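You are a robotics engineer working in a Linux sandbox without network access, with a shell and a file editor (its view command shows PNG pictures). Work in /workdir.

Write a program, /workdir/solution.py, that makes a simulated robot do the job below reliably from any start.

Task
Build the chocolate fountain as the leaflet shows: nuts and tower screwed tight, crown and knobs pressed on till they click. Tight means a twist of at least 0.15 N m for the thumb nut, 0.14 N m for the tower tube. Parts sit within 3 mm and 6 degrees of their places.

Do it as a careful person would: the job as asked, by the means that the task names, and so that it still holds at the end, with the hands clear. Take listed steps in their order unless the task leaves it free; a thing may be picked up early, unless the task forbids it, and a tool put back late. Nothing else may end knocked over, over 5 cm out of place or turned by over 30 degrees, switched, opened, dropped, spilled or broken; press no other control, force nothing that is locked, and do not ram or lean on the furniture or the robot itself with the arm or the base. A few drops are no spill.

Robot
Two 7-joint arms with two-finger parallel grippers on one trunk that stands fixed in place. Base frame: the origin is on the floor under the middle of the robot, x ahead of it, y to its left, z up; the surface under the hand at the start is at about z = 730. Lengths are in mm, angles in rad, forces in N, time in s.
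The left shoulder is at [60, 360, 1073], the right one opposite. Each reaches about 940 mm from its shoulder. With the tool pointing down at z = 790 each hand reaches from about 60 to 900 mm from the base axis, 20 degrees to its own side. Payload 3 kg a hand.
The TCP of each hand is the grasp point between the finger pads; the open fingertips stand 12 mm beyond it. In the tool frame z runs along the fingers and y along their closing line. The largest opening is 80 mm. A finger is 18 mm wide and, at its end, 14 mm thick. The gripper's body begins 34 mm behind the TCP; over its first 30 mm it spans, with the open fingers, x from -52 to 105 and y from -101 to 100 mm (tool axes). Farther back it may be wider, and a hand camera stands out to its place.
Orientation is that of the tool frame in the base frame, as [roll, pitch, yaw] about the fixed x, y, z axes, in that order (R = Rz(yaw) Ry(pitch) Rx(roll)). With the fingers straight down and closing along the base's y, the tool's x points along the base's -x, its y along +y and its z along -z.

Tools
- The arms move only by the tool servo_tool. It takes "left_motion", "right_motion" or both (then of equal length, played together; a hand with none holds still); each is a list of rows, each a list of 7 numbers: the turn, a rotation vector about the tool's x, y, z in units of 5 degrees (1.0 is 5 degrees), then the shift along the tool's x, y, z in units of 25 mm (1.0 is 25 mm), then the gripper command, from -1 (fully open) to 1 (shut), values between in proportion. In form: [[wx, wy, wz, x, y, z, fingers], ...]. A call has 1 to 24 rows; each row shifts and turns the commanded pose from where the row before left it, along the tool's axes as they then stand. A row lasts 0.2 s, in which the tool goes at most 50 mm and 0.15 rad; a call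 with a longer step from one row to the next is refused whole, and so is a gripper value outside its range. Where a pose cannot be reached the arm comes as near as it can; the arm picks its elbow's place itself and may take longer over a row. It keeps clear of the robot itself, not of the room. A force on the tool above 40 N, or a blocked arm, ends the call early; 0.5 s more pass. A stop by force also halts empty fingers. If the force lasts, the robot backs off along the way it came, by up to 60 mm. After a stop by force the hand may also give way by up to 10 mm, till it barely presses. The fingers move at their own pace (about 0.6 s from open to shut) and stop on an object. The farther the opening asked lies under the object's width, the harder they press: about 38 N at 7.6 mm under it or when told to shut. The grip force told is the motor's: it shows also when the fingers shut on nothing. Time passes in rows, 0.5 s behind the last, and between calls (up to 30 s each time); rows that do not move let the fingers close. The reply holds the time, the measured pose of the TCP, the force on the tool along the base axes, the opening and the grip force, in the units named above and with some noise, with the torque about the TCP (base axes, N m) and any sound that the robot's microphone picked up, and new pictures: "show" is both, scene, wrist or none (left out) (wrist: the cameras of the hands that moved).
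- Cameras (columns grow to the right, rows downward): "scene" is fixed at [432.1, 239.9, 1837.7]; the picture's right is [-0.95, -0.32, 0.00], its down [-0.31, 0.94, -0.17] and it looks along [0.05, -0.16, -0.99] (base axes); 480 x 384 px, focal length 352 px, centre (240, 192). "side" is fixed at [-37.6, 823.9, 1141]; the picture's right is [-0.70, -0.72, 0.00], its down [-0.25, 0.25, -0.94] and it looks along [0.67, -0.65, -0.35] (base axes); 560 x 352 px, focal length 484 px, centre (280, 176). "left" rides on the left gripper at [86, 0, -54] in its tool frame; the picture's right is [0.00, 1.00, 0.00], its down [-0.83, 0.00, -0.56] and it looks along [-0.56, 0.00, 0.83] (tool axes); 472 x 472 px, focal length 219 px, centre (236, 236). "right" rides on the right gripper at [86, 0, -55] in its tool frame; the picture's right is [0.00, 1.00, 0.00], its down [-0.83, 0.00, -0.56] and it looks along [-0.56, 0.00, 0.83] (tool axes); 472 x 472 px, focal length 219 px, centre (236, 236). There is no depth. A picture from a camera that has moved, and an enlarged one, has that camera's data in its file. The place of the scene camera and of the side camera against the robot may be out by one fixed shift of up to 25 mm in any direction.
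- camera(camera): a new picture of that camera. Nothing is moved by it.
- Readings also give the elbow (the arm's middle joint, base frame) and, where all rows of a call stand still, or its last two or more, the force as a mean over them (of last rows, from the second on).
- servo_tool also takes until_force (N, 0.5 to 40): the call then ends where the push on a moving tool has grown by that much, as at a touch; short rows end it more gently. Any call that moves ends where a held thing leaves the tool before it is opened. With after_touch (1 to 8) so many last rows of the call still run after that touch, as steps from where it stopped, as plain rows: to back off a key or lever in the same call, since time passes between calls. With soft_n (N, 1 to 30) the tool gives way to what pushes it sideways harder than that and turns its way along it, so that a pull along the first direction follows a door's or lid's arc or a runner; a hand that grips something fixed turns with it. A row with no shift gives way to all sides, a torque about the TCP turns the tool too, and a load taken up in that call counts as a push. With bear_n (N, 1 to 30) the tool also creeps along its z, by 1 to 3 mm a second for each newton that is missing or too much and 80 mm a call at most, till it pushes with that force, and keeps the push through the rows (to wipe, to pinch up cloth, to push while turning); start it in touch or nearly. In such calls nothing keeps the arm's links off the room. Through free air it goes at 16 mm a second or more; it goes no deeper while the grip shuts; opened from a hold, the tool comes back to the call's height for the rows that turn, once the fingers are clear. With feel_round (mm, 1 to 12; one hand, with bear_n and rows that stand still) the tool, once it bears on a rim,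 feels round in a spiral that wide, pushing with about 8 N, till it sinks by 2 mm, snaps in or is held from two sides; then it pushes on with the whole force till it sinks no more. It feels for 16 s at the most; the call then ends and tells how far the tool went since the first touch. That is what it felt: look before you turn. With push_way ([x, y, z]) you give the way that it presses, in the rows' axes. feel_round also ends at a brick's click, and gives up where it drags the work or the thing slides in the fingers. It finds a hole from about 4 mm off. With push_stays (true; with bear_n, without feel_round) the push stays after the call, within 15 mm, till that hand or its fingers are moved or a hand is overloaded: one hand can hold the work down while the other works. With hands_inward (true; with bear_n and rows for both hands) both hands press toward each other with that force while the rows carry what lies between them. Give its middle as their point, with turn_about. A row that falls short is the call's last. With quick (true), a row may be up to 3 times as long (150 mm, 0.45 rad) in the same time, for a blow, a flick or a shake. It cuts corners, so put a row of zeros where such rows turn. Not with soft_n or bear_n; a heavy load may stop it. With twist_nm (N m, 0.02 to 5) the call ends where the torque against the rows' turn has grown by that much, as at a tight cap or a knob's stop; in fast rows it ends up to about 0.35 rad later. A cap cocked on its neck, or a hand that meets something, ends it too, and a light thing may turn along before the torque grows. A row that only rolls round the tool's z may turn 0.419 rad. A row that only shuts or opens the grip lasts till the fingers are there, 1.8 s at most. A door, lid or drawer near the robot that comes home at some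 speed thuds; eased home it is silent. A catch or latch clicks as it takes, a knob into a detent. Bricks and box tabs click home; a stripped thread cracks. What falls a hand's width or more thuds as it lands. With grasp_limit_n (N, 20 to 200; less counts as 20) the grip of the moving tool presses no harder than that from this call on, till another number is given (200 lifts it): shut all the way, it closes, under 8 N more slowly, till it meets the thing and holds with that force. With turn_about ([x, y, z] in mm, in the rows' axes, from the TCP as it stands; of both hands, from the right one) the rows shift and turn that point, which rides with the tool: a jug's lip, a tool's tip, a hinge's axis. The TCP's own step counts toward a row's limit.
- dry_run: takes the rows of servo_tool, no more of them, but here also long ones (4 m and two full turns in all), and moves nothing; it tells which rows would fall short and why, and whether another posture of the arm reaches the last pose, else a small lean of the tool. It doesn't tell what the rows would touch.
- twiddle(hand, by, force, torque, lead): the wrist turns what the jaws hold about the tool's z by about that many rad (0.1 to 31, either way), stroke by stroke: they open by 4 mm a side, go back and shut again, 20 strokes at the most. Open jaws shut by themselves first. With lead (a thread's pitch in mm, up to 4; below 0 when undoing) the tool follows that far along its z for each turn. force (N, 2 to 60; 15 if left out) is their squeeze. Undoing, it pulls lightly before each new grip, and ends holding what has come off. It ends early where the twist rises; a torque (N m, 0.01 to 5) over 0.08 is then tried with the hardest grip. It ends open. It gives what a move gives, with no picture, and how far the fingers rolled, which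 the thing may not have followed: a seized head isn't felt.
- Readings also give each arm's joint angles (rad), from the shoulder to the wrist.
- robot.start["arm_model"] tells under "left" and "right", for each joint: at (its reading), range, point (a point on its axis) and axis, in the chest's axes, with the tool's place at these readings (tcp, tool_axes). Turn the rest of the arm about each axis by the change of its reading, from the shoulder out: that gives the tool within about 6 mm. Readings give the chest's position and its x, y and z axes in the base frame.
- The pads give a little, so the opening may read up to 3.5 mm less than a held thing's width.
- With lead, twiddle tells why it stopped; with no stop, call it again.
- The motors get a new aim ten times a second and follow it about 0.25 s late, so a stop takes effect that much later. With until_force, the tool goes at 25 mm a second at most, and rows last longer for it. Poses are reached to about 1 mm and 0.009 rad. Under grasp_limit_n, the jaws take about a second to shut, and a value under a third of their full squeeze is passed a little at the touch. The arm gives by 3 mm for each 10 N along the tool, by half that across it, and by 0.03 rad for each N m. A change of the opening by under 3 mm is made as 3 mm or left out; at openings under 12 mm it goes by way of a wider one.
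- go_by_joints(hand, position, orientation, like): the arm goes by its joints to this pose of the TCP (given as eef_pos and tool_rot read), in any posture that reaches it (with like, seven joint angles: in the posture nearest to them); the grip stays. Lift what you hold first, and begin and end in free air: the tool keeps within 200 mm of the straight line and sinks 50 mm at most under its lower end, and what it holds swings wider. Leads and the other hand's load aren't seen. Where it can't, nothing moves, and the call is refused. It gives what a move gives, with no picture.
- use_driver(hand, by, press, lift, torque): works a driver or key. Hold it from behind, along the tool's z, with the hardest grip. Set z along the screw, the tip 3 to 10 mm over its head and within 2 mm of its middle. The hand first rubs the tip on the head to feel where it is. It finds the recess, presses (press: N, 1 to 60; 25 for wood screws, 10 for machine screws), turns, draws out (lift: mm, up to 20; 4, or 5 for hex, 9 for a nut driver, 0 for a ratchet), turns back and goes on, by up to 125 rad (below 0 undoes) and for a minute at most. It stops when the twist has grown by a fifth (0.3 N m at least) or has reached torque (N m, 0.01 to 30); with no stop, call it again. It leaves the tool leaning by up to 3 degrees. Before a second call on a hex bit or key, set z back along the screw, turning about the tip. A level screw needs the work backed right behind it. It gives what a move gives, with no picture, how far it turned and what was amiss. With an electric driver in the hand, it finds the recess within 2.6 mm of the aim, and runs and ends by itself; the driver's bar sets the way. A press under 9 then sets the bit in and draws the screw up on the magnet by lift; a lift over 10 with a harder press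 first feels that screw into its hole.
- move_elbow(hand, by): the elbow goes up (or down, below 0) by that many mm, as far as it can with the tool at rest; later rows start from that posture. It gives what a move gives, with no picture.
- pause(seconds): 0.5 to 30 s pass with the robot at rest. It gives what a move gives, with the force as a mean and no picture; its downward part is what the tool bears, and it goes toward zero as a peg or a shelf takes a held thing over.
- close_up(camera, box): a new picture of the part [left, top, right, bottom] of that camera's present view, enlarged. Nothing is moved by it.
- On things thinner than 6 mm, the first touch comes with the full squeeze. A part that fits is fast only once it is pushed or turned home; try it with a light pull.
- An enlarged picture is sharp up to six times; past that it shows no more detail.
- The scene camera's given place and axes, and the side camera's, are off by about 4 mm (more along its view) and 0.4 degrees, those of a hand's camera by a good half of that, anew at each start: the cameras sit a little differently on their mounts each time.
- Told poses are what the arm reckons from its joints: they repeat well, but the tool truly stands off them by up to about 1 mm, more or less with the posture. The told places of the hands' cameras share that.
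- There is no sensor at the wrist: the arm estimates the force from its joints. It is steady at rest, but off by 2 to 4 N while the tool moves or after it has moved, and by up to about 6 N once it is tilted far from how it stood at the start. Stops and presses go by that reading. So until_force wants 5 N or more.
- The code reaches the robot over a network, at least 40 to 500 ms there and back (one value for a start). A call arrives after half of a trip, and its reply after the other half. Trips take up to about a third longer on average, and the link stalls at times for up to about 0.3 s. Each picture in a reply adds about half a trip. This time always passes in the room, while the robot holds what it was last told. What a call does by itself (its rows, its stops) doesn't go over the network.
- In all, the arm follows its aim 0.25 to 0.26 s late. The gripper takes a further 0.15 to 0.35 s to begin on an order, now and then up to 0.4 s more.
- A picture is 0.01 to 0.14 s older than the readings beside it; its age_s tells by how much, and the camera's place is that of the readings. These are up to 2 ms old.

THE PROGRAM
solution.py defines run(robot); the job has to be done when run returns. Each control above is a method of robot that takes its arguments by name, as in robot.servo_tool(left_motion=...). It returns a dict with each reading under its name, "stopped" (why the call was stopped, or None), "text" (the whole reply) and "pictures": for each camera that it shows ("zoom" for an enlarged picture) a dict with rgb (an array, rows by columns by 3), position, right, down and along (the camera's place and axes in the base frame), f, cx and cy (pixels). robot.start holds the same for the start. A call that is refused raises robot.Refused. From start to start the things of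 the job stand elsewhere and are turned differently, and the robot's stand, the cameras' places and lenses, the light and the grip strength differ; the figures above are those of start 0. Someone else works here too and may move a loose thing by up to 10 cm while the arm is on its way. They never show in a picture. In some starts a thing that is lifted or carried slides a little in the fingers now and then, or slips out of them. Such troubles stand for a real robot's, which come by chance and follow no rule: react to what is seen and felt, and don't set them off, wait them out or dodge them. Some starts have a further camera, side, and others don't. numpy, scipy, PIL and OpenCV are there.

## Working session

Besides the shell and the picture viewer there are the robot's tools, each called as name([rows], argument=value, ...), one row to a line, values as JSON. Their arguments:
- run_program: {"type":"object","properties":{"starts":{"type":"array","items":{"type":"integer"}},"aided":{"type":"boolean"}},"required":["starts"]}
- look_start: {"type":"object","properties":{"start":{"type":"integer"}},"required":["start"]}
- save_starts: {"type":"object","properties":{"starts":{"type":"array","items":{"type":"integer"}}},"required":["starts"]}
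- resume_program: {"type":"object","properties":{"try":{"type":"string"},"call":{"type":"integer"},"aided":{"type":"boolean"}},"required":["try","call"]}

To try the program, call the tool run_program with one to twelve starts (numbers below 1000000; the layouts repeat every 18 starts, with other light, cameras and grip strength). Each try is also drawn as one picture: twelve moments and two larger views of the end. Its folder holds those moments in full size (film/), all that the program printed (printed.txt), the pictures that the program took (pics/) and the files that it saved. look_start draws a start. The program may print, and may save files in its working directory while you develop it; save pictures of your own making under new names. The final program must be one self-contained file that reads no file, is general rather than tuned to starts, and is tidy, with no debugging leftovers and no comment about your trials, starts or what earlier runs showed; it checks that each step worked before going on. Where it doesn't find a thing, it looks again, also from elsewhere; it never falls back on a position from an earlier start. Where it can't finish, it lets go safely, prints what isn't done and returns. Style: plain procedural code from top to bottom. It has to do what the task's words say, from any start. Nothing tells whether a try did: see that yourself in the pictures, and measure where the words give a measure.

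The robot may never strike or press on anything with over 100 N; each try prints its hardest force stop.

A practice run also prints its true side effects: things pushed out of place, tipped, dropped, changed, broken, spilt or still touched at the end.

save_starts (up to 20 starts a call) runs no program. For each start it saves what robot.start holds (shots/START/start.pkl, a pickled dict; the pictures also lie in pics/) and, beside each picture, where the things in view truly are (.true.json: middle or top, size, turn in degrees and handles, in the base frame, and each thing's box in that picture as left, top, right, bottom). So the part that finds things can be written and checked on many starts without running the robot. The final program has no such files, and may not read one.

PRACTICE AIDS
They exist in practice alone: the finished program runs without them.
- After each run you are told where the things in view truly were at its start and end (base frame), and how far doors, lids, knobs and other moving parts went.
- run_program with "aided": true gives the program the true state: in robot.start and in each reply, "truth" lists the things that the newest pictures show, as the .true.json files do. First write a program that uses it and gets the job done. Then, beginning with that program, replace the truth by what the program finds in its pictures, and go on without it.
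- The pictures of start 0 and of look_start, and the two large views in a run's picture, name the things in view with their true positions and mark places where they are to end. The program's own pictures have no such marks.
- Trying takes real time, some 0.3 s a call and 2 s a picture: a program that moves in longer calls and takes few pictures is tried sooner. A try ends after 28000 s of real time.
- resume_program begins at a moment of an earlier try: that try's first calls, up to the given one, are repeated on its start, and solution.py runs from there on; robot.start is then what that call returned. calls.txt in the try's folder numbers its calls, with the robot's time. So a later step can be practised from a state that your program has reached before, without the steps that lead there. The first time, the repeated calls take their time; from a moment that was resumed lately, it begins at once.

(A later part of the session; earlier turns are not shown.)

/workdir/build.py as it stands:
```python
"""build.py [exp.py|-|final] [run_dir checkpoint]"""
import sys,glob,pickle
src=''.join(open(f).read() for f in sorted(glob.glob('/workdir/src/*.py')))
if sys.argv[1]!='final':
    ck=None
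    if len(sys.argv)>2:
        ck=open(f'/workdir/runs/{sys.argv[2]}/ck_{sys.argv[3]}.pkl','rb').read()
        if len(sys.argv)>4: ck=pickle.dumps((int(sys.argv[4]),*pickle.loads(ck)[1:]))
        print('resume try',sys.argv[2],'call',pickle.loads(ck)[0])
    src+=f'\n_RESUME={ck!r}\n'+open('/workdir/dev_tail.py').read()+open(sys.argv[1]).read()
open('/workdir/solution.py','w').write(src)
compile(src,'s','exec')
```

```bash
cd /workdir && cat src/50_handle.py
```

```text
# ---------------------------------------------------------------- taking parts and putting them down

def calibrate(hand):
    """Measure how the hand's camera really sits, from four views of one hub."""
    make_way_for(hand)
    plans, posts = [], all_posts()
    stations = ((0, 0, 0, 170), (-1.45, 0, 0, 55), (0, 70, 45, 55), (1.45, 0, 0, 55))
    for thing in THINGS:
        if thing["kind"].endswith(("tier", "foot", "sleeve", "crown")):
            top = thing["at"] + UP * height_of(thing["kind"])
            middle = bearing(top - SHOULDER[hand]) + 0.5 * WRIST_MIDDLE[hand]
            for extra in (0, 30, 60):
                poses = [(top - facing(middle + yaw) @ (side, across, up + extra), facing(middle + yaw))
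                         for yaw, side, across, up in stations]
                if all(in_reach(hand, *each) and clearance(hand, *each, 80, posts) > 15 for each in poses):
                    cost = 3 * extra + abs(apart(top, SHOULDER[hand]) - 550) + 200 * (thing["kind"] == "sleeve")
                    plans.append((cost + 300 * sum(apart(top, at) < 20 for _, at, _ in FAILED), thing, top, poses))
    if not plans:
        raise Trouble(f"the {hand} camera has nothing to be measured on")
    _, thing, top, poses = min(plans, key=lambda plan: plan[0])
    hub, views = outline([(radius, 0) for radius, _ in PARTS[thing["kind"]]["rings"][:2]]), []
    for each in poses:
        travel(hand, *each)
        camera = look(hand, hub[0] + top, 14)
        seen, _, share = locate(camera, hub, top, np.eye(3), (12, 12, 6, 0, 0, 0))
        views.append((camera, seen))
        if share < 0.5 or solve_mount(hand, views, top[2]) > 3.5:
            MOUNT[hand] = np.zeros(6)
            FAILED.append((thing["kind"], top, np.eye(3)))
            raise Trouble(f"the {hand} camera could not be measured")
        top = np.append(seen[:2], top[2])


def tip_depth(lean):
    """How far under the TCP the fingertips reach when the tool leans so about their closing line."""
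    return 12 * np.cos(lean) + 9 * abs(np.sin(lean))


def grasps(thing):
    """Ways to grip a part: the tool's place and axes, what speaks against them, and if they serve for fitting it."""
    kind, at, axes = thing["kind"], thing["at"], thing["axes"]
    height = PARTS[kind]["grip"][0]
    yaws, leans = np.radians(np.arange(0, 360, 15)), (0.0, -0.3, 0.3, -0.55, 0.55, -0.78, 0.78, -1.0, 1.0)
    if kind == "basin":
        for yaw, side in itertools.product(yaws, (-1, 1)):
            out, tilt = side * facing(yaw)[:, 1], turn(lean_of(axes[:, 2]))
            yield at + tilt @ (84.1 * out + height * UP), tilt @ facing(yaw, 0.3 * np.cross(UP, out)), 0.0, True
    elif is_upright(axes):
        for yaw, lean, higher in itertools.product(yaws, leans, (0, 4) if kind.endswith(("knob", "nut")) else (0,)):
            tool = facing(yaw, lean_of(axes[:, 2])) @ turn((0, lean, 0))
            over = axes[:, 2] * (height + tip_depth(lean) - 12 + higher)
            back = 7 * (abs(lean) > 0.7) * tool[:, 2] * (1, 1, 0)
            yield at + over - back, tool, 25 * abs(lean) + 1.5 * higher, not higher and abs(lean) < 0.4
    elif kind in LONG:
        rolls = ((0, 0), (0, 6), (-0.17, 3), (0.17, 3), (-0.12, 6), (0.12, 6), (-0.33, 6), (0.33, 6))
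        for z, way, lean, (roll, higher) in itertools.product((58, 22, 76, 94, 104, 114, 10), (1, -1), leans, rolls):
            along = axes[:, 2] * way
            across = np.cross(UP, along) / np.hypot(*along[:2])
            tool = np.column_stack([-along, across, np.cross(across, along)]) @ turn((roll, 0, 0))
            cost = 25 * abs(lean) + 25 * abs(roll) + higher + abs(z - 58) / 15
            fits = z in (22, 58) and (way, lean) == (1, 0)
            yield at + axes[:, 2] * z - higher * tool[:, 2], tool @ turn((0, lean, 0)), cost, fits
    elif is_lying(axes):
        head, floor = at + axes[:, 2] * (height_of(kind) - 6), rims_at(thing)[:, 2].min()
        for way, lean, higher in itertools.product((0, np.pi), (0.9, 0.78, 0.0, 0.3, -0.3, 0.55), (0, 4)):
            there = np.append(head[:2], max(head[2], floor + tip_depth(lean) + 1.5) + higher)
            cost = 20 - 20 * lean + 3 * way if lean > 0.7 else 50 + 25 * abs(lean)
            yield there, facing(bearing(axes[:, 2]) + way) @ turn((0, lean, 0)), cost + 2 * higher, False
    elif kind == "foot":
        for arm, way in itertools.product(STUDS @ axes.T / STUD_CIRCLE, (0, np.pi)):
            yield at + 6 * arm - 6 * UP, facing(bearing(arm) + way), 0.0, True
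    else:
        for yaw, lean in itertools.product(yaws, leans[:5]):
            yield at + UP * (tip_depth(lean) - 12), facing(yaw) @ turn((0, lean, 0)), 25 * abs(lean), lean == 0


def opening_for(kind):
    return PARTS[kind]["grip"][1] + (19 if kind == "basin" else 12)


def grip_on(thing, at, axes):
    """A part's pose in the frame of a tool that stands so."""
    return {"kind": thing["kind"], "at": (thing["at"] - at) @ axes, "axes": axes.T @ thing["axes"]}


def tool_for(held, at, axes):
    """The tool's pose that gives a held part this pose."""
    tool = axes @ held["axes"].T
    return at - tool @ held["at"], tool


def held_pose(hand):
    at, axes = pose(hand)
    return at + axes @ HELD[hand]["at"], axes @ HELD[hand]["axes"]


def strain(hand, at, axes):
    """How much turning, stretching and reaching across a pose asks of the arm."""
    yaw = lean_and_yaw(hand, at, axes)[1]
    middle = bearing(at - SHOULDER[hand]) + WRIST_MIDDLE[hand]
    stretch = max(np.linalg.norm(wrist_of(hand, at, axes)) - 660, 0) / 25
    across = max(-at[1] * np.sign(SHOULDER[hand][1]) - 200, 0) / 8
    return 0.4 * (yaw - middle) ** 2 + 0.8 * abs(yaw - lean_and_yaw(hand, *pose(hand))[1]) + stretch + across


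def open_grasps(thing, hands, posts):
    """The grips of a part that are in reach and clear, each with its hand and the room round it."""
    inside = in_basin(thing)
    for (at, axes, cost, fits), hand in itertools.product(grasps(thing), hands):
        if in_reach(hand, at, axes) and in_reach(hand, at + 45 * UP, axes) and (axes[2, 2] < -0.85 or not inside):
            room = clearance(hand, at, axes, opening_for(thing["kind"]), posts)
            if room > -2:
                yield hand, at, axes, cost, fits and not inside, room


def choose_grasp(thing, hands, suits):
    """The best hand and pose for gripping a part, and whether suits() accepts that grip; if not, it is a makeshift."""
    options = []
    for hand, at, axes, cost, fits, room in open_grasps(thing, hands, all_posts(thing)):
        failed = sum(kind == thing["kind"] and np.linalg.norm(at - there) < 20 and np.trace(axes.T @ turned) > 2.8
                     for kind, there, turned in FAILED)
        merit = min(room, 14) + 4 * min(room, 5) + 6 * min(room, 1.5) - cost - strain(hand, at, axes) - 12 * failed
        options.append((merit, hand, at, axes, fits))
    options.sort(key=lambda option: -option[0])
    for direct in (True, False):
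        for merit, hand, at, axes, fits in options:
            if not direct or fits and merit > options[0][0] - 18 and suits(hand, grip_on(thing, at, axes)):
                make_way_for(hand)
                if arm_follows(hand, [(at + 45 * UP, axes), (at, axes)]):
                    return hand, at, axes, direct
    MISTAKEN.append((thing["kind"], thing["at"]))
    raise Trouble(f"no hand can get at the {thing['kind']}")


def inspect(hand, thing, axes):
    """Look at a loose part from close above, and note where exactly it is and how it rests."""
    kind, inside = thing["kind"], in_basin(thing)
    long_way = kind in LONG and is_lying(thing["axes"])
    JAWS[hand] = 80.0
    if not is_upright(thing["axes"]) and kind not in LONG:
        axes = facing(lean_and_yaw(hand, thing["at"], axes)[1])
    go_to_see(hand, rims_at(thing), axes, 35 + min(radius_of(kind) + 50 * long_way, 70))
    for reach in (14.0, 7.0, 2.0) if long_way else (14.0, 2.0):
        shape = shape_of(kind, eye_of(hand), thing["at"], thing["axes"])
        camera = look(hand, placed(shape, thing["at"], thing["axes"])[0], reach + 4)
        rise = 0.3 + reach / 2 * (long_way or inside)
        if long_way:
            at, axes, share = find_either_way(camera, kind, thing["at"], thing["axes"], reach, rise)
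        elif kind in FALLEN and kind not in LONG and reach > 2 and not inside:
            at, axes, share = find_fallen(camera, kind, np.append(middle_of(thing)[:2], TABLE), reach, rise)
        else:
            at, axes, share = find_part(camera, kind, thing["at"], thing["axes"], reach, rise)
        if share < (0.3 if kind in LONG else 0.45):
            MISTAKEN.append((kind, thing["at"]))
            FALLEN.add(kind)
            raise Trouble(f"the {kind} is not where it was seen")
        thing.update(at=at, axes=axes)


def gripping(hand):
    return NOW[hand + "_opening"] > 0.8 and NOW[hand + "_grip_force"] > 0.7


def check_grip(hand):
    if not gripping(hand):
        raise Trouble(f"the {HELD[hand]['kind']} has slipped out of the fingers")


def shut_on(hand, kind):
    """Shut the fingers on a part. A soft one is only dented; if it is squashed or loose, they shut anew."""
    opening = PARTS[kind].get("shut", 0)
    set_jaws(hand, opening)
    for _ in range(5 if opening else 0):
        play(hand, still(hand, 3))
        if gripping(hand) and NOW[hand + "_opening"] > opening - 1.2:
            break
        set_jaws(hand, opening_for(kind))
        set_jaws(hand, opening)


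def grip(hand, thing, at, axes):
    """Feel the way to the pose in which the fingers take a part, and shut them on it."""
    kind = thing["kind"]
    if feel_toward(hand, at, 9, 6.0, 2.5) > 3:
        raise Trouble(f"the fingers met something on their way to the {kind}")
    settle(hand, at, axes, 0.7)
    shut_on(hand, kind)
    widths = [PARTS[kind]["grip"][1]]
    if not is_upright(thing["axes"]):
        widths += [2 * radius for radius, _, _ in PARTS[kind]["drums"]]
    if not gripping(hand) or not any(-4.5 < NOW[hand + "_opening"] - width < 3 for width in widths):
        set_jaws(hand, opening_for(kind))
        raise Trouble(f"the {kind} is not properly between the fingers")
    HELD[hand] = grip_on(thing, *pose(hand))
    HELD[hand]["at"][1] = grip_on(thing, at, axes)["at"][1]


def pick_up(hand, thing, at, axes):
    kind = thing["kind"]
    above = np.append(at[:2], rims_at(thing)[:, 2].max() + 24)
    JAWS[hand] = opening_for(kind)
    travel(hand, above, axes)
    settle(hand, above, axes, 1.2)
    FAILED.append((kind, at, axes))
    grip(hand, thing, at, axes)
    THINGS[:] = [other for other in THINGS if other is not thing]
    if glide(hand, at + UP * (45 if kind == "auger" else 40), step=15.0)["stopped"]:
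        raise Trouble(f"the {kind} could not be lifted")
    check_grip(hand)
    FAILED.pop()


def check_hold(hand):
    """Look at the held part, and note it if it has slid or turned in the fingers."""
    check_grip(hand)
    kind, (tool, tool_axes), (at, axes) = HELD[hand]["kind"], pose(hand), held_pose(hand)
    eye = eye_of(hand)
    camera = look(hand, placed(shape_of(kind, eye, at, axes), at, axes)[0], 10)
    across = tool_axes[:, 1] @ axes
    squash = np.outer(across, across) * (1 - NOW[hand + "_opening"] / PARTS[kind]["grip"][1]) * ("shut" in PARTS[kind])
    tight, wide = (1.5, 0.8, 0.6, 0.02, 0.04, 0.03), (7, 2, 7, 0.1, 0.2, 0.2)
    guesses = [(0, tight, 0.0), (0, wide, 0.08)] + [(tilt, wide, 0.15) for tilt in (-0.35, 0.35, -0.7, 0.7)]
    best = 0.3
    for tilt, reach, doubt in guesses:
        if tilt and best > 0.5:
            break
        swing = turn(tilt * tool_axes[:, 1])
        guess = tool + swing @ (at - tool), swing @ axes
        shape = placed(shape_of(kind, eye, *guess), 0, np.eye(3) - squash)
        there, turned, share = locate(camera, shape, *guess, reach, tool_axes, tool)
        if share - doubt > best:
            best = share - doubt
            HELD[hand] = grip_on({"kind": kind, "at": there, "axes": turned}, tool, tool_axes)


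def let_go(hand, rise):
    set_jaws(hand, NOW[hand + "_opening"] + 11)
    HELD.pop(hand, None)
    if rise:
        glide(hand, pose(hand)[0] + UP * rise, step=20.0)


def lower(hand, height, force=7.0, step=2.0, slack=5.0):
    """Lower the held part to this height, or till it meets something. Returns how far short of the height it is."""
    return feel_toward(hand, pose(hand)[0] + UP * (height - held_pose(hand)[0][2]), force, step, slack)


def best_rest(held):
    """The turn in which to put a held part down: upright if its grip allows, else on its head, else on its side."""
    kind, axis = held["kind"], held["axes"][:, 2]
    slant, slack = np.arctan2(-axis[0], -axis[2]), 0.1 if kind in ("thumb nut", *LONG) else 0.35
    options = []
    for tilt, side in itertools.product((0.0, *RESTS.get(kind, ())), (1, -1)):
        due = wrapped(side * tilt - slant)
        lean = np.clip(due, -0.58, 1.02)
        options.append((max(abs(due - lean), slack), round(np.sin(tilt), 2), lean))
    lean = min(options)[2]
    tilted, axes = turn((0, slant + lean, 0)), facing(0) @ turn((0, lean, 0)) @ held["axes"]
    return tilted @ turn(-lean_of(axes[:, 2] @ tilted)) @ tilted.T @ axes


def set_down(hand):
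    """Put the held part on a free place on the table where both hands can get at it."""
    held, posts, options = HELD[hand], np.vstack([all_posts(), all_posts(later=len(STEPS))]), []
    kind, level = held["kind"], best_rest(held)
    size = max(radius_of(kind), height_of(kind) / 2)
    for x, y in itertools.product(range(420, 760, 20), range(-260, 420, 20)):
        spot = np.array([x, y, TABLE])
        room = (np.hypot(posts[:, 0] - x, posts[:, 1] - y) - posts[:, 2]).min() - size
        far = max(apart(spot, SHOULDER[each]) for each in HANDS)
        options.append((min(room, 45) - max(far - 740, 0) / 2 - apart(spot, pose(hand)[0]) / 60, spot))
    for _, spot in sorted(options, key=lambda option: -option[0])[:60]:
        things = [resting(kind, spin(yaw) @ level, spot) for yaw in np.radians(np.arange(0, 360, 15))]
        for thing in sorted(things, key=lambda thing: strain(hand, *tool_for(held, thing["at"], thing["axes"]))):
            at, axes = tool_for(held, thing["at"], thing["axes"])
            short = max(TABLE + 1.5 - (gripper_points(NOW[hand + "_opening"])[0] @ axes.T + at)[:, 2].min(), 0)
            if (not in_reach(hand, at, axes)
                    or clearance(hand, at + (short + 5) * UP, axes, opening_for(kind), posts, load_of(hand)) < 6):
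                continue
            retaken = not is_lying(level) or any(
                (fits if kind in LONG else cost < 20) and in_reach(each, there, turned)
                and clearance(each, there + 5 * UP, turned, opening_for(kind), posts) > 6
                for there, turned, cost, fits in grasps(thing) for each in HANDS)
            if retaken and arm_follows(hand, [(at + 40 * UP, axes), (at, axes)]):
                travel(hand, at + (short + 10) * UP, axes)
                check_grip(hand)
                lower(hand, thing["at"][2] + (short or -3))
                let_go(hand, 45.0)
                FOUNTAIN.pop("left at", None)
                THINGS.append(dict(thing, score=1.0))
                return THINGS[-1]
    raise Trouble(f"there is no free place for the {kind}")


def take(thing, suits):
    """Look at a part and pick it up. Returns the hand, and whether the grip is one that suits()."""
    hand, at, axes, _ = choose_grasp(thing, HANDS, suits)
    inspect(hand, thing, axes)
    hand, at, axes, direct = choose_grasp(thing, [hand], suits)
    pick_up(hand, thing, at, axes)
    return hand, direct


def fetch(kind, suits):
    """Pick up a part in a grip that suits(); if there is none where it is, move it first. Returns the hand."""
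    things = [thing for thing in THINGS if thing["kind"] == kind]
    if not things:
        raise Trouble(f"the {kind} was not found")
    thing = max(things, key=lambda each: (in_basin(each), 100 * best_room(each) - apart(each["at"], (400, 0))))
    for _ in range(6):
        hand, direct = take(thing, suits)
        if direct:
            return hand
        if in_basin(thing):
            check_hold(hand)
        thing = set_down(hand)
    raise Trouble(f"the {kind} could not be taken in a useful grip")


def best_room(thing, *without, later=0):
    """How much room, up to 8 mm, there is to grip a part now or so many steps later."""
    best = -2.0
    for *_, room in open_grasps(thing, HANDS, all_posts(thing, *without, later=later)):
        best = max(best, room)
        if best > 8:
            return 8.0
    return best


def move_cornered_parts():
    """Move parts into the open that could hardly be got at once the fountain has grown, or what blocks them."""
    turns = {kind: later for later, (kind, _, _) in enumerate(steps_left())}
    for thing in list(THINGS):
        later = turns[thing["kind"]]
        then = best_room(thing, later=later)
        if then < 7 and best_room(thing) > then + 0.5:
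            set_down(take(thing, lambda hand, held: False)[0])
        elif then < 2:
            near = [other for other in THINGS if other is not thing and apart(middle_of(other), middle_of(thing)) < 130]
            for other in near:
                if min(best_room(thing, other, later=later), best_room(other)) > 4:
                    set_down(take(other, lambda hand, held: False)[0])
                    break


def pass_over(giver):
    """Let the other hand take by its top a part that is held by its middle or its bottom. Returns that hand."""
    taker, kind, posts = other_than(giver), HELD[giver]["kind"], all_posts()
    side, end_on = np.sign(SHOULDER[taker][1]), is_upright(HELD[giver]["axes"])
    lean = side * np.array([np.pi / (2 if end_on else 4), 0, 0])
    giving, taking = facing(side * np.pi / 2, lean), facing(0 if end_on else -side * np.pi / 2, -lean)
    for height in np.arange(170.0, 400.0, 10.0):
        end = np.array([480.0, 0.0, TABLE + height])
        there = end - giving @ (HELD[giver]["at"] + HELD[giver]["axes"][:, 2] * height_of(kind))
        rooms = clearance(giver, there, giving, 50, posts, load_of(giver)), clearance(taker, end, taking, 80, posts)
        if min(rooms) > 30:
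            break
    travel(giver, there, giving)
    check_hold(giver)
    at, axes = held_pose(giver)
    JAWS[taker] = opening_for(kind) + 12
    travel(taker, at + axes[:, 2] * (height_of(kind) + 30), taking)
    shape = shape_of(kind, eye_of(taker), at, axes)
    camera = look(taker, placed(shape, at, axes)[0], 8)
    at, axes, share = locate(camera, shape, at, axes, (5, 5, 2, 0.05, 0.05, 0.05), axes)
    if share < 0.3:
        raise Trouble(f"the {kind} was not seen in the other hand")
    taking = taking @ turn(lean_of(-axes[:, 2] @ taking))
    end = at + axes[:, 2] * PARTS[kind]["grip"][0]
    settle(taker, end + axes[:, 2] * 30, taking, 1.0)
    grip(taker, {"kind": kind, "at": at, "axes": axes}, end, taking)
    set_jaws(giver, NOW[giver + "_opening"] + 24)
    del HELD[giver]
    glide(giver, pose(giver)[0] - 70 * giving[:, 2], step=25.0)
    park(giver)
    return taker
```

```bash
cd /workdir && cat src/60_build.py; cat e15.py; cat ed.py; cat ev.py
```

```text
# ---------------------------------------------------------------- fitting parts to the fountain

def marks_for(kind, place):
    """What to aim by when fitting a part: an outline in the base's frame."""
    fitted = dict(FOUNTAIN["on"])
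    if kind.endswith("knob"):
        printed_ring = placed(outline([(16.4, 24), (14.25, 24)]), 0, np.diag([1, 1.11, 1]))
        return placed(joined(printed_ring, outline([(2, 35)])), place * (1, 1, 0), np.eye(3))
    if "tube" in fitted:
        return outline([(radius, z + fitted["tube"][2]) for radius, z in PARTS["tube"]["rings"]])
    if kind == "tube":
        return outline([(radius, z + fitted["foot"][2]) for radius, z in PARTS["foot"]["rings"]])
    free = [stud for stud in STUDS if all(apart(stud, there) > 5 for _, there in FOUNTAIN["on"])]
    return outline([(6, 62), (1.5, 75)] + [(1.7, 69.5, x, y) for x, y, _ in free], 0.6)


def onto_studs(camera, at, axes):
    """The base's axes, turned till its studs fall on what is grey on its red top."""
    shafts = np.array([stud + z * UP for stud in STUDS for z in (53, 57, 61)])
    yaws = np.arange(-0.9, 0.9, 0.01)
    reds = np.array([tints_at(camera, shafts @ (axes @ spin(yaw)).T + at)[:, 0].mean() for yaw in yaws])
    return axes @ spin(yaws[np.argmax(np.convolve(reds, [1] * 9 + [-2] * 9 + [1] * 9, "valid")) + 13])


def take_aim(hand, kind, place, axes):
    """Look at the fountain from above the place, with the tool turned so, and note where exactly it stands.

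    Tells if it was seen."""
    marks = marks_for(kind, place)
    swivel = (0.06 if kind == "basin" else 0.025) * (np.ptp(marks[0][:, :2], axis=0).max() > 45)
    for up, yaw in ((45, 0), (80, 0.5), (60, -0.6)):
        go_to_see(hand, on_base(marks[0]), spin(yaw) @ axes, up)
        camera = look(hand, on_base(marks[0]), 14)
        fits = [locate(camera, marks, FOUNTAIN["at"], FOUNTAIN["axes"], (3 * k, 3 * k, 0.3, 0, 0, swivel * k))
                for k in (1, 4)]
        at, base_axes, share = fits[fits[1][2] > fits[0][2] + 0.1]
        if kind == "basin":
            at, base_axes, share = locate(camera, marks, at, onto_studs(camera, at, base_axes), (2, 2, 0.3, 0, 0, 0.07))
        if share > 0.35:
            FOUNTAIN.update(at=np.append(at[:2], TABLE), axes=base_axes)
            return True
    return False


def seatings(hand, held, place, mouth, margin):
    """Ways to bring a held part to its place: their merit, its turn on the base, and the height to let it go at."""
    kind, posts = held["kind"], all_posts(hollow=np.hypot(*place[:2]) < 80)
    for yaw in np.radians(np.arange(0, 360, 120 if "holes" in PARTS[kind] else 15)):
        at, axes = tool_for(held, on_base(place), FOUNTAIN["axes"] @ spin(yaw))
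        if not in_reach(hand, at + UP * (mouth + 12 - place[2]), axes, 0.1 * margin):
            continue
        for rise in np.arange(0, mouth - place[2] - 12, 3.0) if kind.endswith(("tier", "sleeve")) else [0.0]:
            room = clearance(hand, at + UP * rise, axes, opening_for(kind), posts)
            if room > (2.5 if rise else margin) and in_reach(hand, at + UP * rise, axes, 0.1 * margin):
                yield min(room, 12) * (rise == 0) - rise / 3 - strain(hand, at, axes), spin(yaw), place[2] + rise
                break


def bring(hand, kind, place, mouth):
    """Carry the held part to just above where it first meets the fountain. Returns the height to lower it to."""
    ways = list(seatings(hand, HELD[hand], place, mouth, 0.5))
    if not ways:
        raise Trouble(f"the {kind} cannot be brought to its place")
    _, turned, lowest = max(ways, key=lambda way: way[0])
    if not take_aim(hand, kind, place, tool_for(HELD[hand], on_base(place), FOUNTAIN["axes"] @ turned)[1]):
        raise Trouble(f"the place for the {kind} was not seen")
    check_hold(hand)
    above = on_base(np.append(place[:2], mouth + 5)), FOUNTAIN["axes"] @ turned
    travel(hand, *tool_for(HELD[hand], *above))
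    check_hold(hand)
    settle(hand, *tool_for(HELD[hand], *above))
    return TABLE + lowest


def feel_round(hand):
    play(hand, still(hand, 3), bear_n=8, feel_round=3, push_way=[float(each) for each in -UP @ pose(hand)[1]])


def insert(hand, height):
    """Lower the held part into its place, feeling round for the way in if it stands on a rim."""
    kind = HELD[hand]["kind"]
    if lower(hand, height - (0 if kind.endswith(("tier", "sleeve", "seal")) else 3)) > 6:
        feel_round(hand)
    check_grip(hand)
    if held_pose(hand)[0][2] > height + 4:
        raise Trouble(f"the {kind} does not go into its place")


def screw_home(hand, kind, place, height):
    """Turn a part that stands so high over its place to the end of its thread, and once more after it feels tight.

    If the base slides on the table meanwhile, the hand goes with it."""
    (pitch, length), (level, width), tight = THREADS[kind], PARTS[kind]["grip"], False
    for _ in range(int(length / pitch) + 5):
        settle(hand, on_base(place) + UP * (height + level + 2), plumb(hand))
        angle = 3.0 + float(height) / pitch * 2 * np.pi if tight else 8.0
        reply = call("twiddle", hand=hand, by=angle, force=30, torque=TIGHT, lead=pitch)
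        JAWS[hand] = NOW[hand + "_opening"]
        if JAWS[hand] < width - 5:
            break
        FOUNTAIN["at"] = FOUNTAIN["at"] + (pose(hand)[0] - on_base(place)) * (1, 1, 0)
        if tight:
            break
        height = max(height - pitch * reply.get("fingers rolled", 0.0) / (2 * np.pi), 0.0)
        tight = "twist" in (reply["stopped"] or "") and height < 1.2
    at, axes = pose(hand)
    back = spin(np.clip(wrist_roll(hand), -2, 2) - wrist_roll(hand))
    play(hand, rows_through(hand, [(at + 35 * UP, axes), (at + 35 * UP, back @ axes)], 20.0) + still(hand, 2))
    if not tight:
        raise Trouble(f"the {kind} did not get tight")


def clicked():
    return "snap" in NOW["sounds"] or "click" in NOW["sounds"]


def press_on(hand, height):
    """Push the held part onto its seat, as hard as the grip bears."""
    NOW["sounds"] = ""
    if lower(hand, height - 6, 7, 1.5, 13) > 14:
        feel_round(hand)
    if HELD[hand]["kind"] == "crown" and not clicked():
        lower(hand, height - 6, 15, 1.5, 13)


def press_home(hand, kind, place):
    """Press on a part's top with the fingertips till it clicks."""
    top = on_base(place) + UP * (height_of(kind) + 12)
    set_jaws(hand, 35 * (kind == "crown"))
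    settle(hand, top + 14 * UP, plumb(hand))
    for force in (30, 30, 36):
        if not clicked():
            glide(hand, top - 14 * UP, step=1.5, until_force=force)
    glide(hand, top + 20 * UP)
    set_jaws(hand, opening_for(kind))
    if not clicked():
        raise Trouble(f"the {kind} did not click")


def seat_errors(hand, kind, place, near):
    """Look at a part on the fountain, from up to three poses. Yields how far from its place it is seen."""
    column = [(radius, low + there[2] - place[2], high + there[2] - place[2])
              for name, there in FOUNTAIN["on"] if name in LONG for radius, low, high in PARTS[name]["drums"]]
    slack = 3 if kind == "auger" else 1
    for up, yaw in ((0, 0), (50, 0.7), (70, -1.2))[not near:]:
        if up:
            JAWS[hand] = 80.0
            top = outline(PARTS[kind]["rings"][:1])[0] + place
            go_to_see(hand, on_base(top), spin(yaw) @ plumb(hand), up)
        eye, shape = (eye_of(hand) - on_base(place)) @ FOUNTAIN["axes"], outline(PARTS[kind]["rings"])
        if kind == "auger":
            shape = turned_outline(eye, [(6.6, 100, 141.5)])
            shape = tuple(array[shape[0][:, 2] > 122] for array in shape)
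        elif column and not place[:2].any():
            shape = unhidden(shape, eye, column)
        camera = look(hand, on_base(shape[0] + place), 14)
        at, _, share = locate(camera, shape, on_base(place), FOUNTAIN["axes"], (slack, slack, 10, 0, 0, 0))
        if share > (0.3 if near else 0.45):
            yield at - on_base(place)


def is_seated(kind, error):
    """Whether a part that is seen so far from its place sits there. The auger's top has play in the tube."""
    return np.linalg.norm(error) < (6 if kind == "auger" else 3)


def finish(hand, kind, place, height):
    """Screw or press home a part that stands so high over its place, and see that it sits there."""
    if kind in THREADS:
        screw_home(hand, kind, place, height)
    elif kind in CLICKING and not clicked():
        press_home(hand, kind, place)
    if kind not in THREADS and not any(is_seated(kind, error) for error in seat_errors(hand, kind, place, True)):
        raise Trouble(f"the {kind} does not sit at its place")
    FOUNTAIN["on"].append((kind, place))
    FOUNTAIN.pop("left at", None)
    NOW["sounds"] = ""


def fit(kind, place, mouth):
    """Do one step of the leaflet."""
    hand = fetch(kind, lambda hand, held: held["axes"][2, 2] > -0.5 or any(seatings(hand, held, place, mouth, 2.5)))
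    if HELD[hand]["axes"][2, 2] > -0.5:
        hand = pass_over(hand)
    thread = THREADS[kind][1] if kind in THREADS else 0
    height = bring(hand, kind, place, mouth) + thread
    (press_on if kind in CLICKING else insert)(hand, height)
    let_go(hand, 0 if thread else 35)
    FOUNTAIN["left at"] = on_base(place)
    finish(hand, kind, place, thread)


def colour_share(camera, points, kind, floor):
    """The share of these points that have the part's colour, judged against that of the basin's floor."""
    table = np.median(tints_at(camera, floor), axis=0) - np.mean(METAL, axis=0)
    return PARTS[kind]["colour"] == METAL or (off_colour(tints_at(camera, points) - table, kind) < 0.1).mean()


def is_mounted(thing):
    """Whether this is a part that has been fitted, or a nut that sits on a stud."""
    kind, middle = thing["kind"], middle_of(thing)
    on_stud = kind in THREADS and is_upright(thing["axes"]) and any(apart(stud, middle) < 8 for stud in on_base(STUDS))
    return on_stud or any(name == kind and apart(on_base(place), middle) < 15 for name, place in FOUNTAIN["on"])


def search_basin(hand, kind):
    """Look for a part that has fallen into the basin, or onto the base. Adds it to THINGS and tells if it was found."""
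    spots = itertools.product(range(-66, 67, 3), repeat=2)
    floor = on_base([(x, y, BASIN_FLOOR + 8) for x, y in spots if np.hypot(x, y) < 68])
    for yaw in (0.0, 1.2):
        go_to_see(hand, floor, facing(bearing(FOUNTAIN["at"] - SHOULDER[hand]) + WRIST_MIDDLE[hand] + yaw), 100)
        camera, sightings = look(hand, floor, 25 + radius_of(kind)), []
        for x, y in itertools.product(range(-60, 61, 20), repeat=2):
            spot = on_base((x, y, BASIN_FLOOR + 8))
            around = floor[np.linalg.norm(floor - spot, axis=1) < 15]
            if np.hypot(x, y) < 75 and colour_share(camera, around, kind, floor) > 0.2:
                at, axes, share = find_fallen(camera, kind, spot, 12.0, 10.0)
                thing = {"kind": kind, "at": at, "axes": axes, "score": share}
                body = 0.8 * rims_at(thing) + 0.2 * middle_of(thing)
                credible = mistakes_about(thing) < 2 and colour_share(camera, body, kind, floor) > 0.6
                if credible and not is_mounted(thing):
                    sightings.append(thing)
        best = max(sightings, key=lambda thing: thing["score"], default=None)
        if best and best["score"] > 0.5 and in_basin(best):
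            THINGS[:] = [thing for thing in THINGS if thing["kind"] != kind or not in_basin(thing)] + [best]
            return True
    return False


def take_up_again(kind, place):
    """Go on with a step whose part was let go or lost over the fountain. Tells if the part was found there."""
    hand = min(HANDS, key=lambda hand: apart(on_base(place), SHOULDER[hand]))
    make_way_for(hand)
    JAWS[hand] = 80.0
    if apart(FOUNTAIN["left at"], on_base(place)) < 25 and "holes" not in PARTS[kind]:
        if kind == "thumb nut":
            take_aim(hand, kind, place, plumb(hand))
        for error in seat_errors(hand, kind, place, False):
            if is_seated(kind, error) or np.hypot(*error[:2]) < 3 and kind in (*THREADS, *CLICKING):
                JAWS[hand] = opening_for(kind)
                above = on_base(place) + UP * (PARTS[kind]["grip"][0] + 40)
                travel(hand, above, plumb(hand))
                finish(hand, kind, place, max(error[2], 0))
                return True
    low = kind in ("basin", "seal", "foot", "thumb nut")
    return low and apart(FOUNTAIN["left at"], FOUNTAIN["at"]) < 130 and search_basin(hand, kind)


# ---------------------------------------------------------------- the job

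def begin(robot):
    NOW.update(robot.start, robot=robot, sounds="")
    for hand in HANDS:
        picture, (at, axes) = robot.start["pictures"][hand], pose(hand)
        LENS[hand] = {"at": (np.array(picture["position"]) - at) @ axes, "f": picture["f"],
                      "axes": axes.T @ np.column_stack([picture["right"], picture["down"], picture["along"]]),
                      "centre": np.array([picture["cx"], picture["cy"]], float),
                      "size": np.array(picture["rgb"].shape[1::-1], float)}
        MOUNT[hand], JAWS[hand] = np.zeros(6), 80.0


def clear_hands():
    """Put down what the hands hold, and take them away from the table."""
    for hand in sorted(HANDS, key=lambda hand: hand in HELD):
        for _ in range(3):
            try:
                at, axes = pose(hand)
                if hand in HELD and gripping(hand):
                    glide(hand, *drawn_in(hand, np.append(at[:2], max(at[2] + 20, TABLE + 260)), axes), step=15.0)
                    check_hold(hand)
                    set_down(hand)
                elif hand in HELD:
                    FOUNTAIN["left at"] = held_pose(hand)[0]
                    FALLEN.add(HELD.pop(hand)["kind"])
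                park(hand)
                break
            except (Trouble, NOW["robot"].Refused) as trouble:
                print(trouble)
        if hand in HELD:
            lower(hand, TABLE - 3, step=5.0)
            let_go(hand, 100.0)


def run(robot):
    begin(robot)
    for shift in 3 * [(0, 0, 0), (60, 50, 0), (-30, -60, -30), (90, -20, -40)]:
        try:
            if not ("left at" in FOUNTAIN and take_up_again(*steps_left()[0][:2])):
                survey([kind for kind, _, _ in steps_left()], np.array(shift, float))
            for hand in HANDS:
                if not MOUNT[hand].any():
                    calibrate(hand)
            for step in steps_left():
                if step[0] in ("basin", "thumb nut", "tube", "large tier"):
                    move_cornered_parts()
                fit(*step)
        except (Trouble, robot.Refused) as trouble:
            print(trouble)
        clear_hands()
        if not steps_left():
            print("The fountain is built.")
            return
    print("Not fitted:", ", ".join(kind for kind, _, _ in steps_left()))
import traceback
QUICK=True
_fit=fit
def note(e):
    log('!! TROUBLE',e); X['n']=X.get('n',0)+1
    if X['n']>=9: raise RuntimeError('dev stop')
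def fit(kind,place,mouth):
    log('--',kind,'t',NOW['t'])
    try: _fit(kind,place,mouth)
    except Trouble as e: note(e); raise
    checkpoint(f'{len(FOUNTAIN["on"]):02d}')
_tu=take_up_again
def take_up_again(kind,place):
    log('-- (again',kind,FOUNTAIN['left at'],')')
    try: r=_tu(kind,place)
    except Trouble as e: note(e); raise
    log('-- (again found',r,[(t['kind'],t['at'],t['axes'][:,2],t['score']) for t in THINGS if in_basin(t)],')'); return r
_survey=survey
def survey(w,s):
    _survey(w,s); log('SURVEY',[(t['kind'],t['at'][:2].round().tolist(),round(float(t['score']),2)) for t in THINGS],'MISSING',[k for k in set(w) if w.count(k)>sum(t['kind']==k for t in THINGS)])
_cal=calibrate
def calibrate(h):
    try: _cal(h)
    except Trouble as e: note(e); raise
_finish=finish
def finish(hand,kind,place,height):
    if QUICK and kind=='thumb nut' and len(FOUNTAIN['on'])!=3+int(LENS['left']['f'])%3:
        at, axes = pose(hand); excess = wrist_roll(hand) - np.clip(wrist_roll(hand), -2, 2)
        play(hand, rows_through(hand, [(at + 35 * UP, axes), (at + 35 * UP, spin(-excess) @ axes)], 20.0) + still(hand, 2))
        FOUNTAIN['on'].append((kind,place)); FOUNTAIN.pop('left at',0); return
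    _finish(hand,kind,place,height)
_se=seat_errors
def seat_errors(hand,kind,place,near):
    n=NOW['robot'].n
    for e in _se(hand,kind,place,near):
        if np.linalg.norm(e)>2.2 or NOW['robot'].n>n+1: log('?? SEAT',kind,e,'calls',NOW['robot'].n-n)
        yield e
_run=run
_begin=begin
def begin(robot):
    if not _RESUME: _begin(robot)
def run(robot):
    dev_begin(robot); NOW['sounds']=''
    try: _run(NOW['robot'])
    except Exception: log(traceback.format_exc()[-900:]); print('EXC',traceback.format_exc()[-200:])
    log('END',len(FOUNTAIN['on']),NOW['t'])
_sd=set_down
def set_down(hand):
    log('-- (set down',HELD[hand]['kind'],')'); r=_sd(hand); log('   put at',r['at']); return r
_mc=move_cornered_parts
def move_cornered_parts():
    try: _mc()
    except Trouble as e: note(f'early {e}'); raise
_pu=pick_up
def pick_up(h,thing,at,axes):
    log('   pick',thing['kind'],h,at,'lean',round(np.linalg.norm(lean_of(-axes[:,2])),2),'room',round(clearance(h,at,axes,opening_for(thing['kind']),all_posts(thing)),1)); return _pu(h,thing,at,axes)
_ch=check_hold
def check_hold(h):
    a=HELD[h]; _ch(h); b=HELD[h]; d=np.linalg.norm(a['at']-b['at']); t=np.degrees(np.linalg.norm(np.cross(a['axes'][:,2],b['axes'][:,2])))
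    if a is b: log('?? HOLD not seen',a['kind'])
    elif d>2 or t>3: log('?? HOLD moved',a['kind'],b['at']-a['at'],round(t,1))

_best_rest=best_rest
def misplace(hand,where):
    global best_rest
    kind=HELD[hand]['kind']; held=HELD[hand]; rnd=np.random.default_rng(int(LENS['left']['f']*10))
    log('-- (misplace',kind,where,')')
    if where=='table':
        best_rest=lambda held: facing(0)@turn((0,1.0,0))@held['axes']
        try: t=_sd(hand)
        finally: best_rest=_best_rest
        THINGS.pop(); FOUNTAIN['left at']=middle_of(t)
    else:
        lean=0.5 if kind=='thumb nut' else 0.0; posts=all_posts(hollow=True); opts=[]
        for a in np.radians([60,180,300]):
            spot=on_base((20 if kind=='foot' else 46)*heading(a)+(75 if kind=='foot' else 53)*UP)
            for yaw in np.radians(np.arange(0,360,15)):
                t=resting(kind,facing(yaw)@turn((0,lean,0))@held['axes'],spot); at,axes=tool_for(held,t['at'],t['axes'])
                if in_reach(hand,at,axes): opts.append((min(clearance(hand,at+UP,axes,opening_for(kind),posts),8)-0.3*strain(hand,at,axes)+2*rnd.random(),at,axes,t))
        _,at,axes,t=max(opts,key=lambda o:o[0])
        travel(hand,at+25*UP,axes); lower(hand,t['at'][2]+0.5); let_go(hand,50.0); FOUNTAIN['left at']=t['at']
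    log('   misplaced at',middle_of(t)); FALLEN.add(kind)
    raise Trouble('dev misplaced '+kind)
_fetch=fetch
SETS=[{'thumb nut':'basin','auger':'table','white knob':'table'},{'seal':'basin','thumb nut':'table','crown':'table'},{'thumb nut':'basin','foot':'basin','red knob':'table'},{'thumb nut':'table','auger':'table','crown':'table'}]
def fetch(kind,suits):
    hand=_fetch(kind,suits)
    todo=X.setdefault('todo',dict(SETS[int(LENS['left']['f']*10)%4]))
    if kind in todo and (kind!='thumb nut' or len(FOUNTAIN['on'])==3+int(LENS['right']['f']*10)%3): misplace(hand,todo.pop(kind))
    return hand
def sub(f,a,b):
    f='/workdir/src/'+f if f[0].isdigit() else f
    import glob; f=glob.glob(f+'*')[0] if not f.endswith('.py') else f
    s=open(f).read(); assert s.count(a)==1,(f,s.count(a),a); open(f,'w').write(s.replace(a,b))
def func(f,name,new):
    import glob,re; f=glob.glob('/workdir/src/'+f+'*')[0]; s=open(f).read()
    m=re.search(r'^def '+name+r'\(.*?(?=\n\n\n|\n*\Z)',s,re.S|re.M); assert m,name
    open(f,'w').write(s[:m.start()]+new.strip('\n')+s[m.end():])
"""ev.py run from-pattern n : events"""
import sys,re
on=False;out=[];n=0;last=None
for l in open(f'runs/{sys.argv[1]}/log.txt'):
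    m=re.match(r'#(\d+)',l)
    if m: n=int(m.group(1))
    on=on or sys.argv[2] in l
    if not on: continue
    if l.startswith('    find'):
        last=f'  #{n} '+re.sub(r'moved \[.*?\]','',l.strip()); continue
    if re.match(r'-- |!!|\?\?|   pick|   put|   misp|SURVEY|===',l):
        if last: out.append(last); last=None
        if l.startswith('SURVEY'): l='SURVEY '+' '.join(re.findall(r"\('"+(sys.argv[4] if len(sys.argv)>4 else 'thumb nut')+r"[^)]*\)",l))+l[l.index(' MISSING'):]
        out.append(f'#{n} '+l.strip().replace('array',''))
print('\n'.join(re.sub(r' +',' ',re.sub(r'(\.\d\d)\d+',r'\1',o))[:150] for o in out[:int(sys.argv[3])]))
```

```bash
cd /workdir && python3 build.py final && cp solution.py final_p14.py && ls runs | tail -30 | tr '\n' ' '; cat off.py; cat dev_tail.py | head -90
```

```text
040_start211 041_start204 042_start300 042_start301 042_start302 042_start303 042_start304 042_start305 042_start306 042_start307 042_start308 042_start309 043_start310 043_start311 043_start312 043_start313 043_start314 043_start315 043_start316 043_start317 043_start318 043_start319 043_start320 043_start322 044_start324 044_start327 044_start330 044_start333 044_start335 044_start338 import glob,json,pickle,time
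exec(''.join(open(f).read() for f in sorted(glob.glob('/workdir/src/*.py'))))
np.set_printoptions(precision=2,suppress=True,linewidth=170)
from PIL import Image
def ldjson(n,mount,opening=80):
    p=json.load(open(n+'.json')); p['rgb']=np.array(Image.open(n+'.png').convert('RGB'))
    return p
def ldcam(f):
    c=pickle.load(open(f,'rb')); c['rgb']=cv2.imdecode(c['rgb'],1).astype(np.float32); c['size']=np.array(c['rgb'].shape[1::-1]); return c
def draw(c,P,size=472):
    im=np.ascontiguousarray(c['rgb'][...,::-1].astype(np.uint8))
    for q in project(c,P)-0.5:
        if abs(q).max()<3000: cv2.circle(im,(int(q[0]*8),int(q[1]*8)),8,(0,255,0),-1,cv2.LINE_AA,3)
    return cv2.resize(im,(size,size),interpolation=cv2.INTER_AREA)
def sheet(L,cols,out='/workdir/v/a.png'):
    L=list(L)
    while len(L)%cols: L.append(L[0]*0)
    cv2.imwrite(out,np.vstack([np.hstack(L[i:i+cols]) for i in range(0,len(L),cols)]))
def truth(s):
    th={}
    for f in glob.glob(f'/workdir/shots/{s%18}/pics/*.true.json'):
        for t in json.load(open(f))['things']: th[(t['name'],tuple(t['centre']))]=t
    return list(th.values())
def scan(c,at,A,z,r0,r1):
    L=np.sqrt(c['rgb'].mean(2)+10); rs=np.arange(r0,r1,.05); an=np.linspace(0,6.28,180)
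    P=at+np.stack([rs[:,None]*np.cos(an),rs[:,None]*np.sin(an),z+0*rs[:,None]*an],-1)@A.T
    g=abs(np.gradient(sample(L,project(c,P)),axis=0)); g=np.minimum(g,np.percentile(g,90)).mean(1)
    return [(round(float(rs[i]),2),round(float(g[i]/g.max()),2)) for i in range(3,len(g)-3) if g[i]==g[i-3:i+4].max() and g[i]>.5*g.max()]

# ================= DEV =================
import pickle as _pk, time as _time, re as _re
np.set_printoptions(precision=2,suppress=True,linewidth=170)
_LOG=open('log.txt','w')
def log(*a):
    print(*a,file=_LOG,flush=True)
class _Dev:
    def __init__(s,r,n): s.r=r; s.n=n; s.h='left'; s.start=r.start; s.Refused=r.Refused
    def __getattr__(s,name):
        f=getattr(s.r,name)
        def g(**k):
            s.n+=1
            try: rep=f(**k)
            except s.r.Refused as e:
                log(f'#{s.n} {name} REFUSED {e}'); raise
            h=k.get('hand') or ('left' if 'left_motion' in k else 'right' if 'right_motion' in k else getattr(s,'h','left')); s.h=h
            o={a:(len(b) if a.endswith('_motion') else b) for a,b in k.items() if a not in('hand','box')}
            if h+'_eef_pos' in rep:
                t=rep['text']
                extra=[l for l in t.split('\n') if l.strip() and not _re.match(r'(t:|left_|right_|chest|truth|left joints|right joints)',l)]
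                log(f"#{s.n} {name[:5]} {' '.join(f'{a}={b}' for a,b in o.items()).replace('_motion','')} t{rep['t']:.0f} {np.array(rep[h+'_eef_pos'])} F{np.array(rep[h+'_ft_force'])} M{np.array(rep[h+'_moment'])} o{rep[h+'_opening']} g{rep[h+'_grip_force']} j{np.array(rep[h+'_joint angles'][:3]).round(1)}",' | '.join(extra)[:400])
            elif name=='dry_run': log(f'#{s.n} dry',rep['text'][:200])
            return rep
        return g
_N=[0]
def overlay(c,P,name,col=(0,255,0)):
    im=np.ascontiguousarray(c['rgb'][...,::-1].astype(np.uint8))
    for q in project(c,P)-0.5:
        if abs(q).max()<3000: cv2.circle(im,(int(q[0]*8),int(q[1]*8)),8,col,-1,cv2.LINE_AA,3)
    _N[0]+=1
    cv2.imwrite(f'o{NOW["robot"].n:03d}_{_N[0]:03d}_{name}.jpg',im,[1,88])
_locate=locate
def locate(camera,shape,near,axes,*a,**k):
    r=_locate(camera,shape,near,axes,*a,**k)
    if camera['rgb'].shape[0]>600 or _Q[0]: return r
    log('    loc',r[0],'moved',r[0]-near,'tilt',np.degrees(lean_of(r[1][:,2])[:2]),'dyaw',round(np.degrees(turn_of(r[1]@axes.T)[2]),1),'share',round(r[2],2))
    overlay(camera,placed(shape,r[0],r[1])[0],'loc')
    return r
_Q=[0]
_find_part=find_part
def find_part(camera,kind,at,axes,*a):
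    _Q[0]=1; r=_find_part(camera,kind,at,axes,*a); _Q[0]=0
    if camera['rgb'].shape[0]<=600:
        log('    find',kind,r[0],'moved',r[0]-at,'share',round(r[2],2))
        overlay(camera,placed(shape_of(kind,camera['at'],r[0],r[1]),r[0],r[1])[0],'find')
    return r
_camera_from=camera_from
def camera_from(picture,hand):
    c=_camera_from(picture,hand)
    _pk.dump(dict(c,rgb=cv2.imencode('.png',picture['rgb'])[1]),open(f'c{NOW["robot"].n:03d}.pkl','wb'))
    return c
_solve_mount=solve_mount
def solve_mount(hand,*a):
    r=_solve_mount(hand,*a); log('    mount',hand,MOUNT[hand][:3],np.degrees(MOUNT[hand][3:]),'misfit',round(r,2)); return r
_STATE=('JAWS','LENS','MOUNT','HELD','THINGS','FOUNTAIN','CLUTTER','MISTAKEN','FAILED','FALLEN')
X={}
def checkpoint(name):
    n=NOW['robot'].n
    _pk.dump((n,{k:globals()[k] for k in _STATE+('X',)},{k:v for k,v in NOW.items() if k not in('robot','pictures','truth','text')}),open(f'ck_{name}.pkl','wb'))
    log(f'=== checkpoint {name} call {n}')
def dev_begin(robot):
    if _RESUME:
        n,st,now=_pk.loads(_RESUME)
        for k,v in st.items():
            g=globals()[k]
            g.extend(v) if isinstance(g,list) else g.update(v)
        NOW.update(now); NOW.update(robot.start); NOW['robot']=_Dev(robot,n)
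        return True
    NOW.update(robot.start); NOW['robot']=_Dev(robot,0)
    return False
```

run_program(starts=[400])

```text
start 400: the program ran to its end; ended at 1389 s after 431 calls; force stops 0; side effects: none; picture: runs/045_start400/film.png
truly, at the start (base frame, mm): fountain base middle [489.0, 153.0, 767.0], turned -86.0 degrees; fountain basin middle [388.0, 391.0, 746.0], turned -74.0 degrees; shaft seal middle [456.0, 18.0, 734.0], turned -121.0 degrees; tower foot middle [605.0, 359.0, 741.0], turned -82.0 degrees; auger middle [576.0, -91.0, 814.0], turned -90.0 degrees; large tier middle [593.0, 504.0, 743.0], turned 109.0 degrees; spacer sleeve middle [298.0, 547.0, 737.0], turned -123.0 degrees; medium tier middle [567.0, -241.0, 742.0], turned -99.0 degrees; spacer sleeve middle [402.0, 546.0, 737.0], turned 82.0 degrees; small tier middle [334.0, -239.0, 741.0], turned 59.0 degrees; thumb nut middle [636.0, 102.0, 745.0], turned 9.0 degrees; thumb nut middle [454.0, -43.0, 745.0], turned -74.0 degrees; thumb nut middle [326.0, 125.0, 745.0], turned -173.0 degrees; tower tube middle [515.0, -104.0, 750.0], turned 160.0 degrees; crown middle [450.0, -235.0, 745.0], turned -151.0 degrees; heat knob middle [322.0, -53.0, 739.0], turned 101.0 degrees
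truly, at the end (base frame, mm): fountain base middle [487.0, 153.0, 767.0], turned -88.0 degrees; fountain basin middle [518.0, 153.0, 796.0], turned -88.0 degrees; shaft seal middle [518.0, 154.0, 787.0], turned -118.0 degrees; tower foot middle [529.0, 154.0, 794.0], turned -87.0 degrees; auger middle [519.0, 153.0, 863.0], turned -98.0 degrees; large tier middle [518.0, 154.0, 835.0], turned 113.0 degrees; spacer sleeve middle [519.0, 153.0, 883.0], turned -133.0 degrees; medium tier middle [518.0, 153.0, 864.0], turned -95.0 degrees; spacer sleeve middle [518.0, 154.0, 855.0], turned 86.0 degrees; small tier middle [518.0, 154.0, 893.0], turned 64.0 degrees; thumb nut middle [495.0, 192.0, 802.0], turned -23.0 degrees; thumb nut middle [562.0, 156.0, 802.0], turned -152.0 degrees; thumb nut middle [497.0, 115.0, 802.0], turned 132.0 degrees; tower tube middle [518.0, 154.0, 854.0], turned -102.0 degrees; crown middle [518.0, 154.0, 922.0], turned -124.0 degrees; heat knob middle [403.0, 182.0, 763.0], turned 45.0 degrees
The fountain is built.
```

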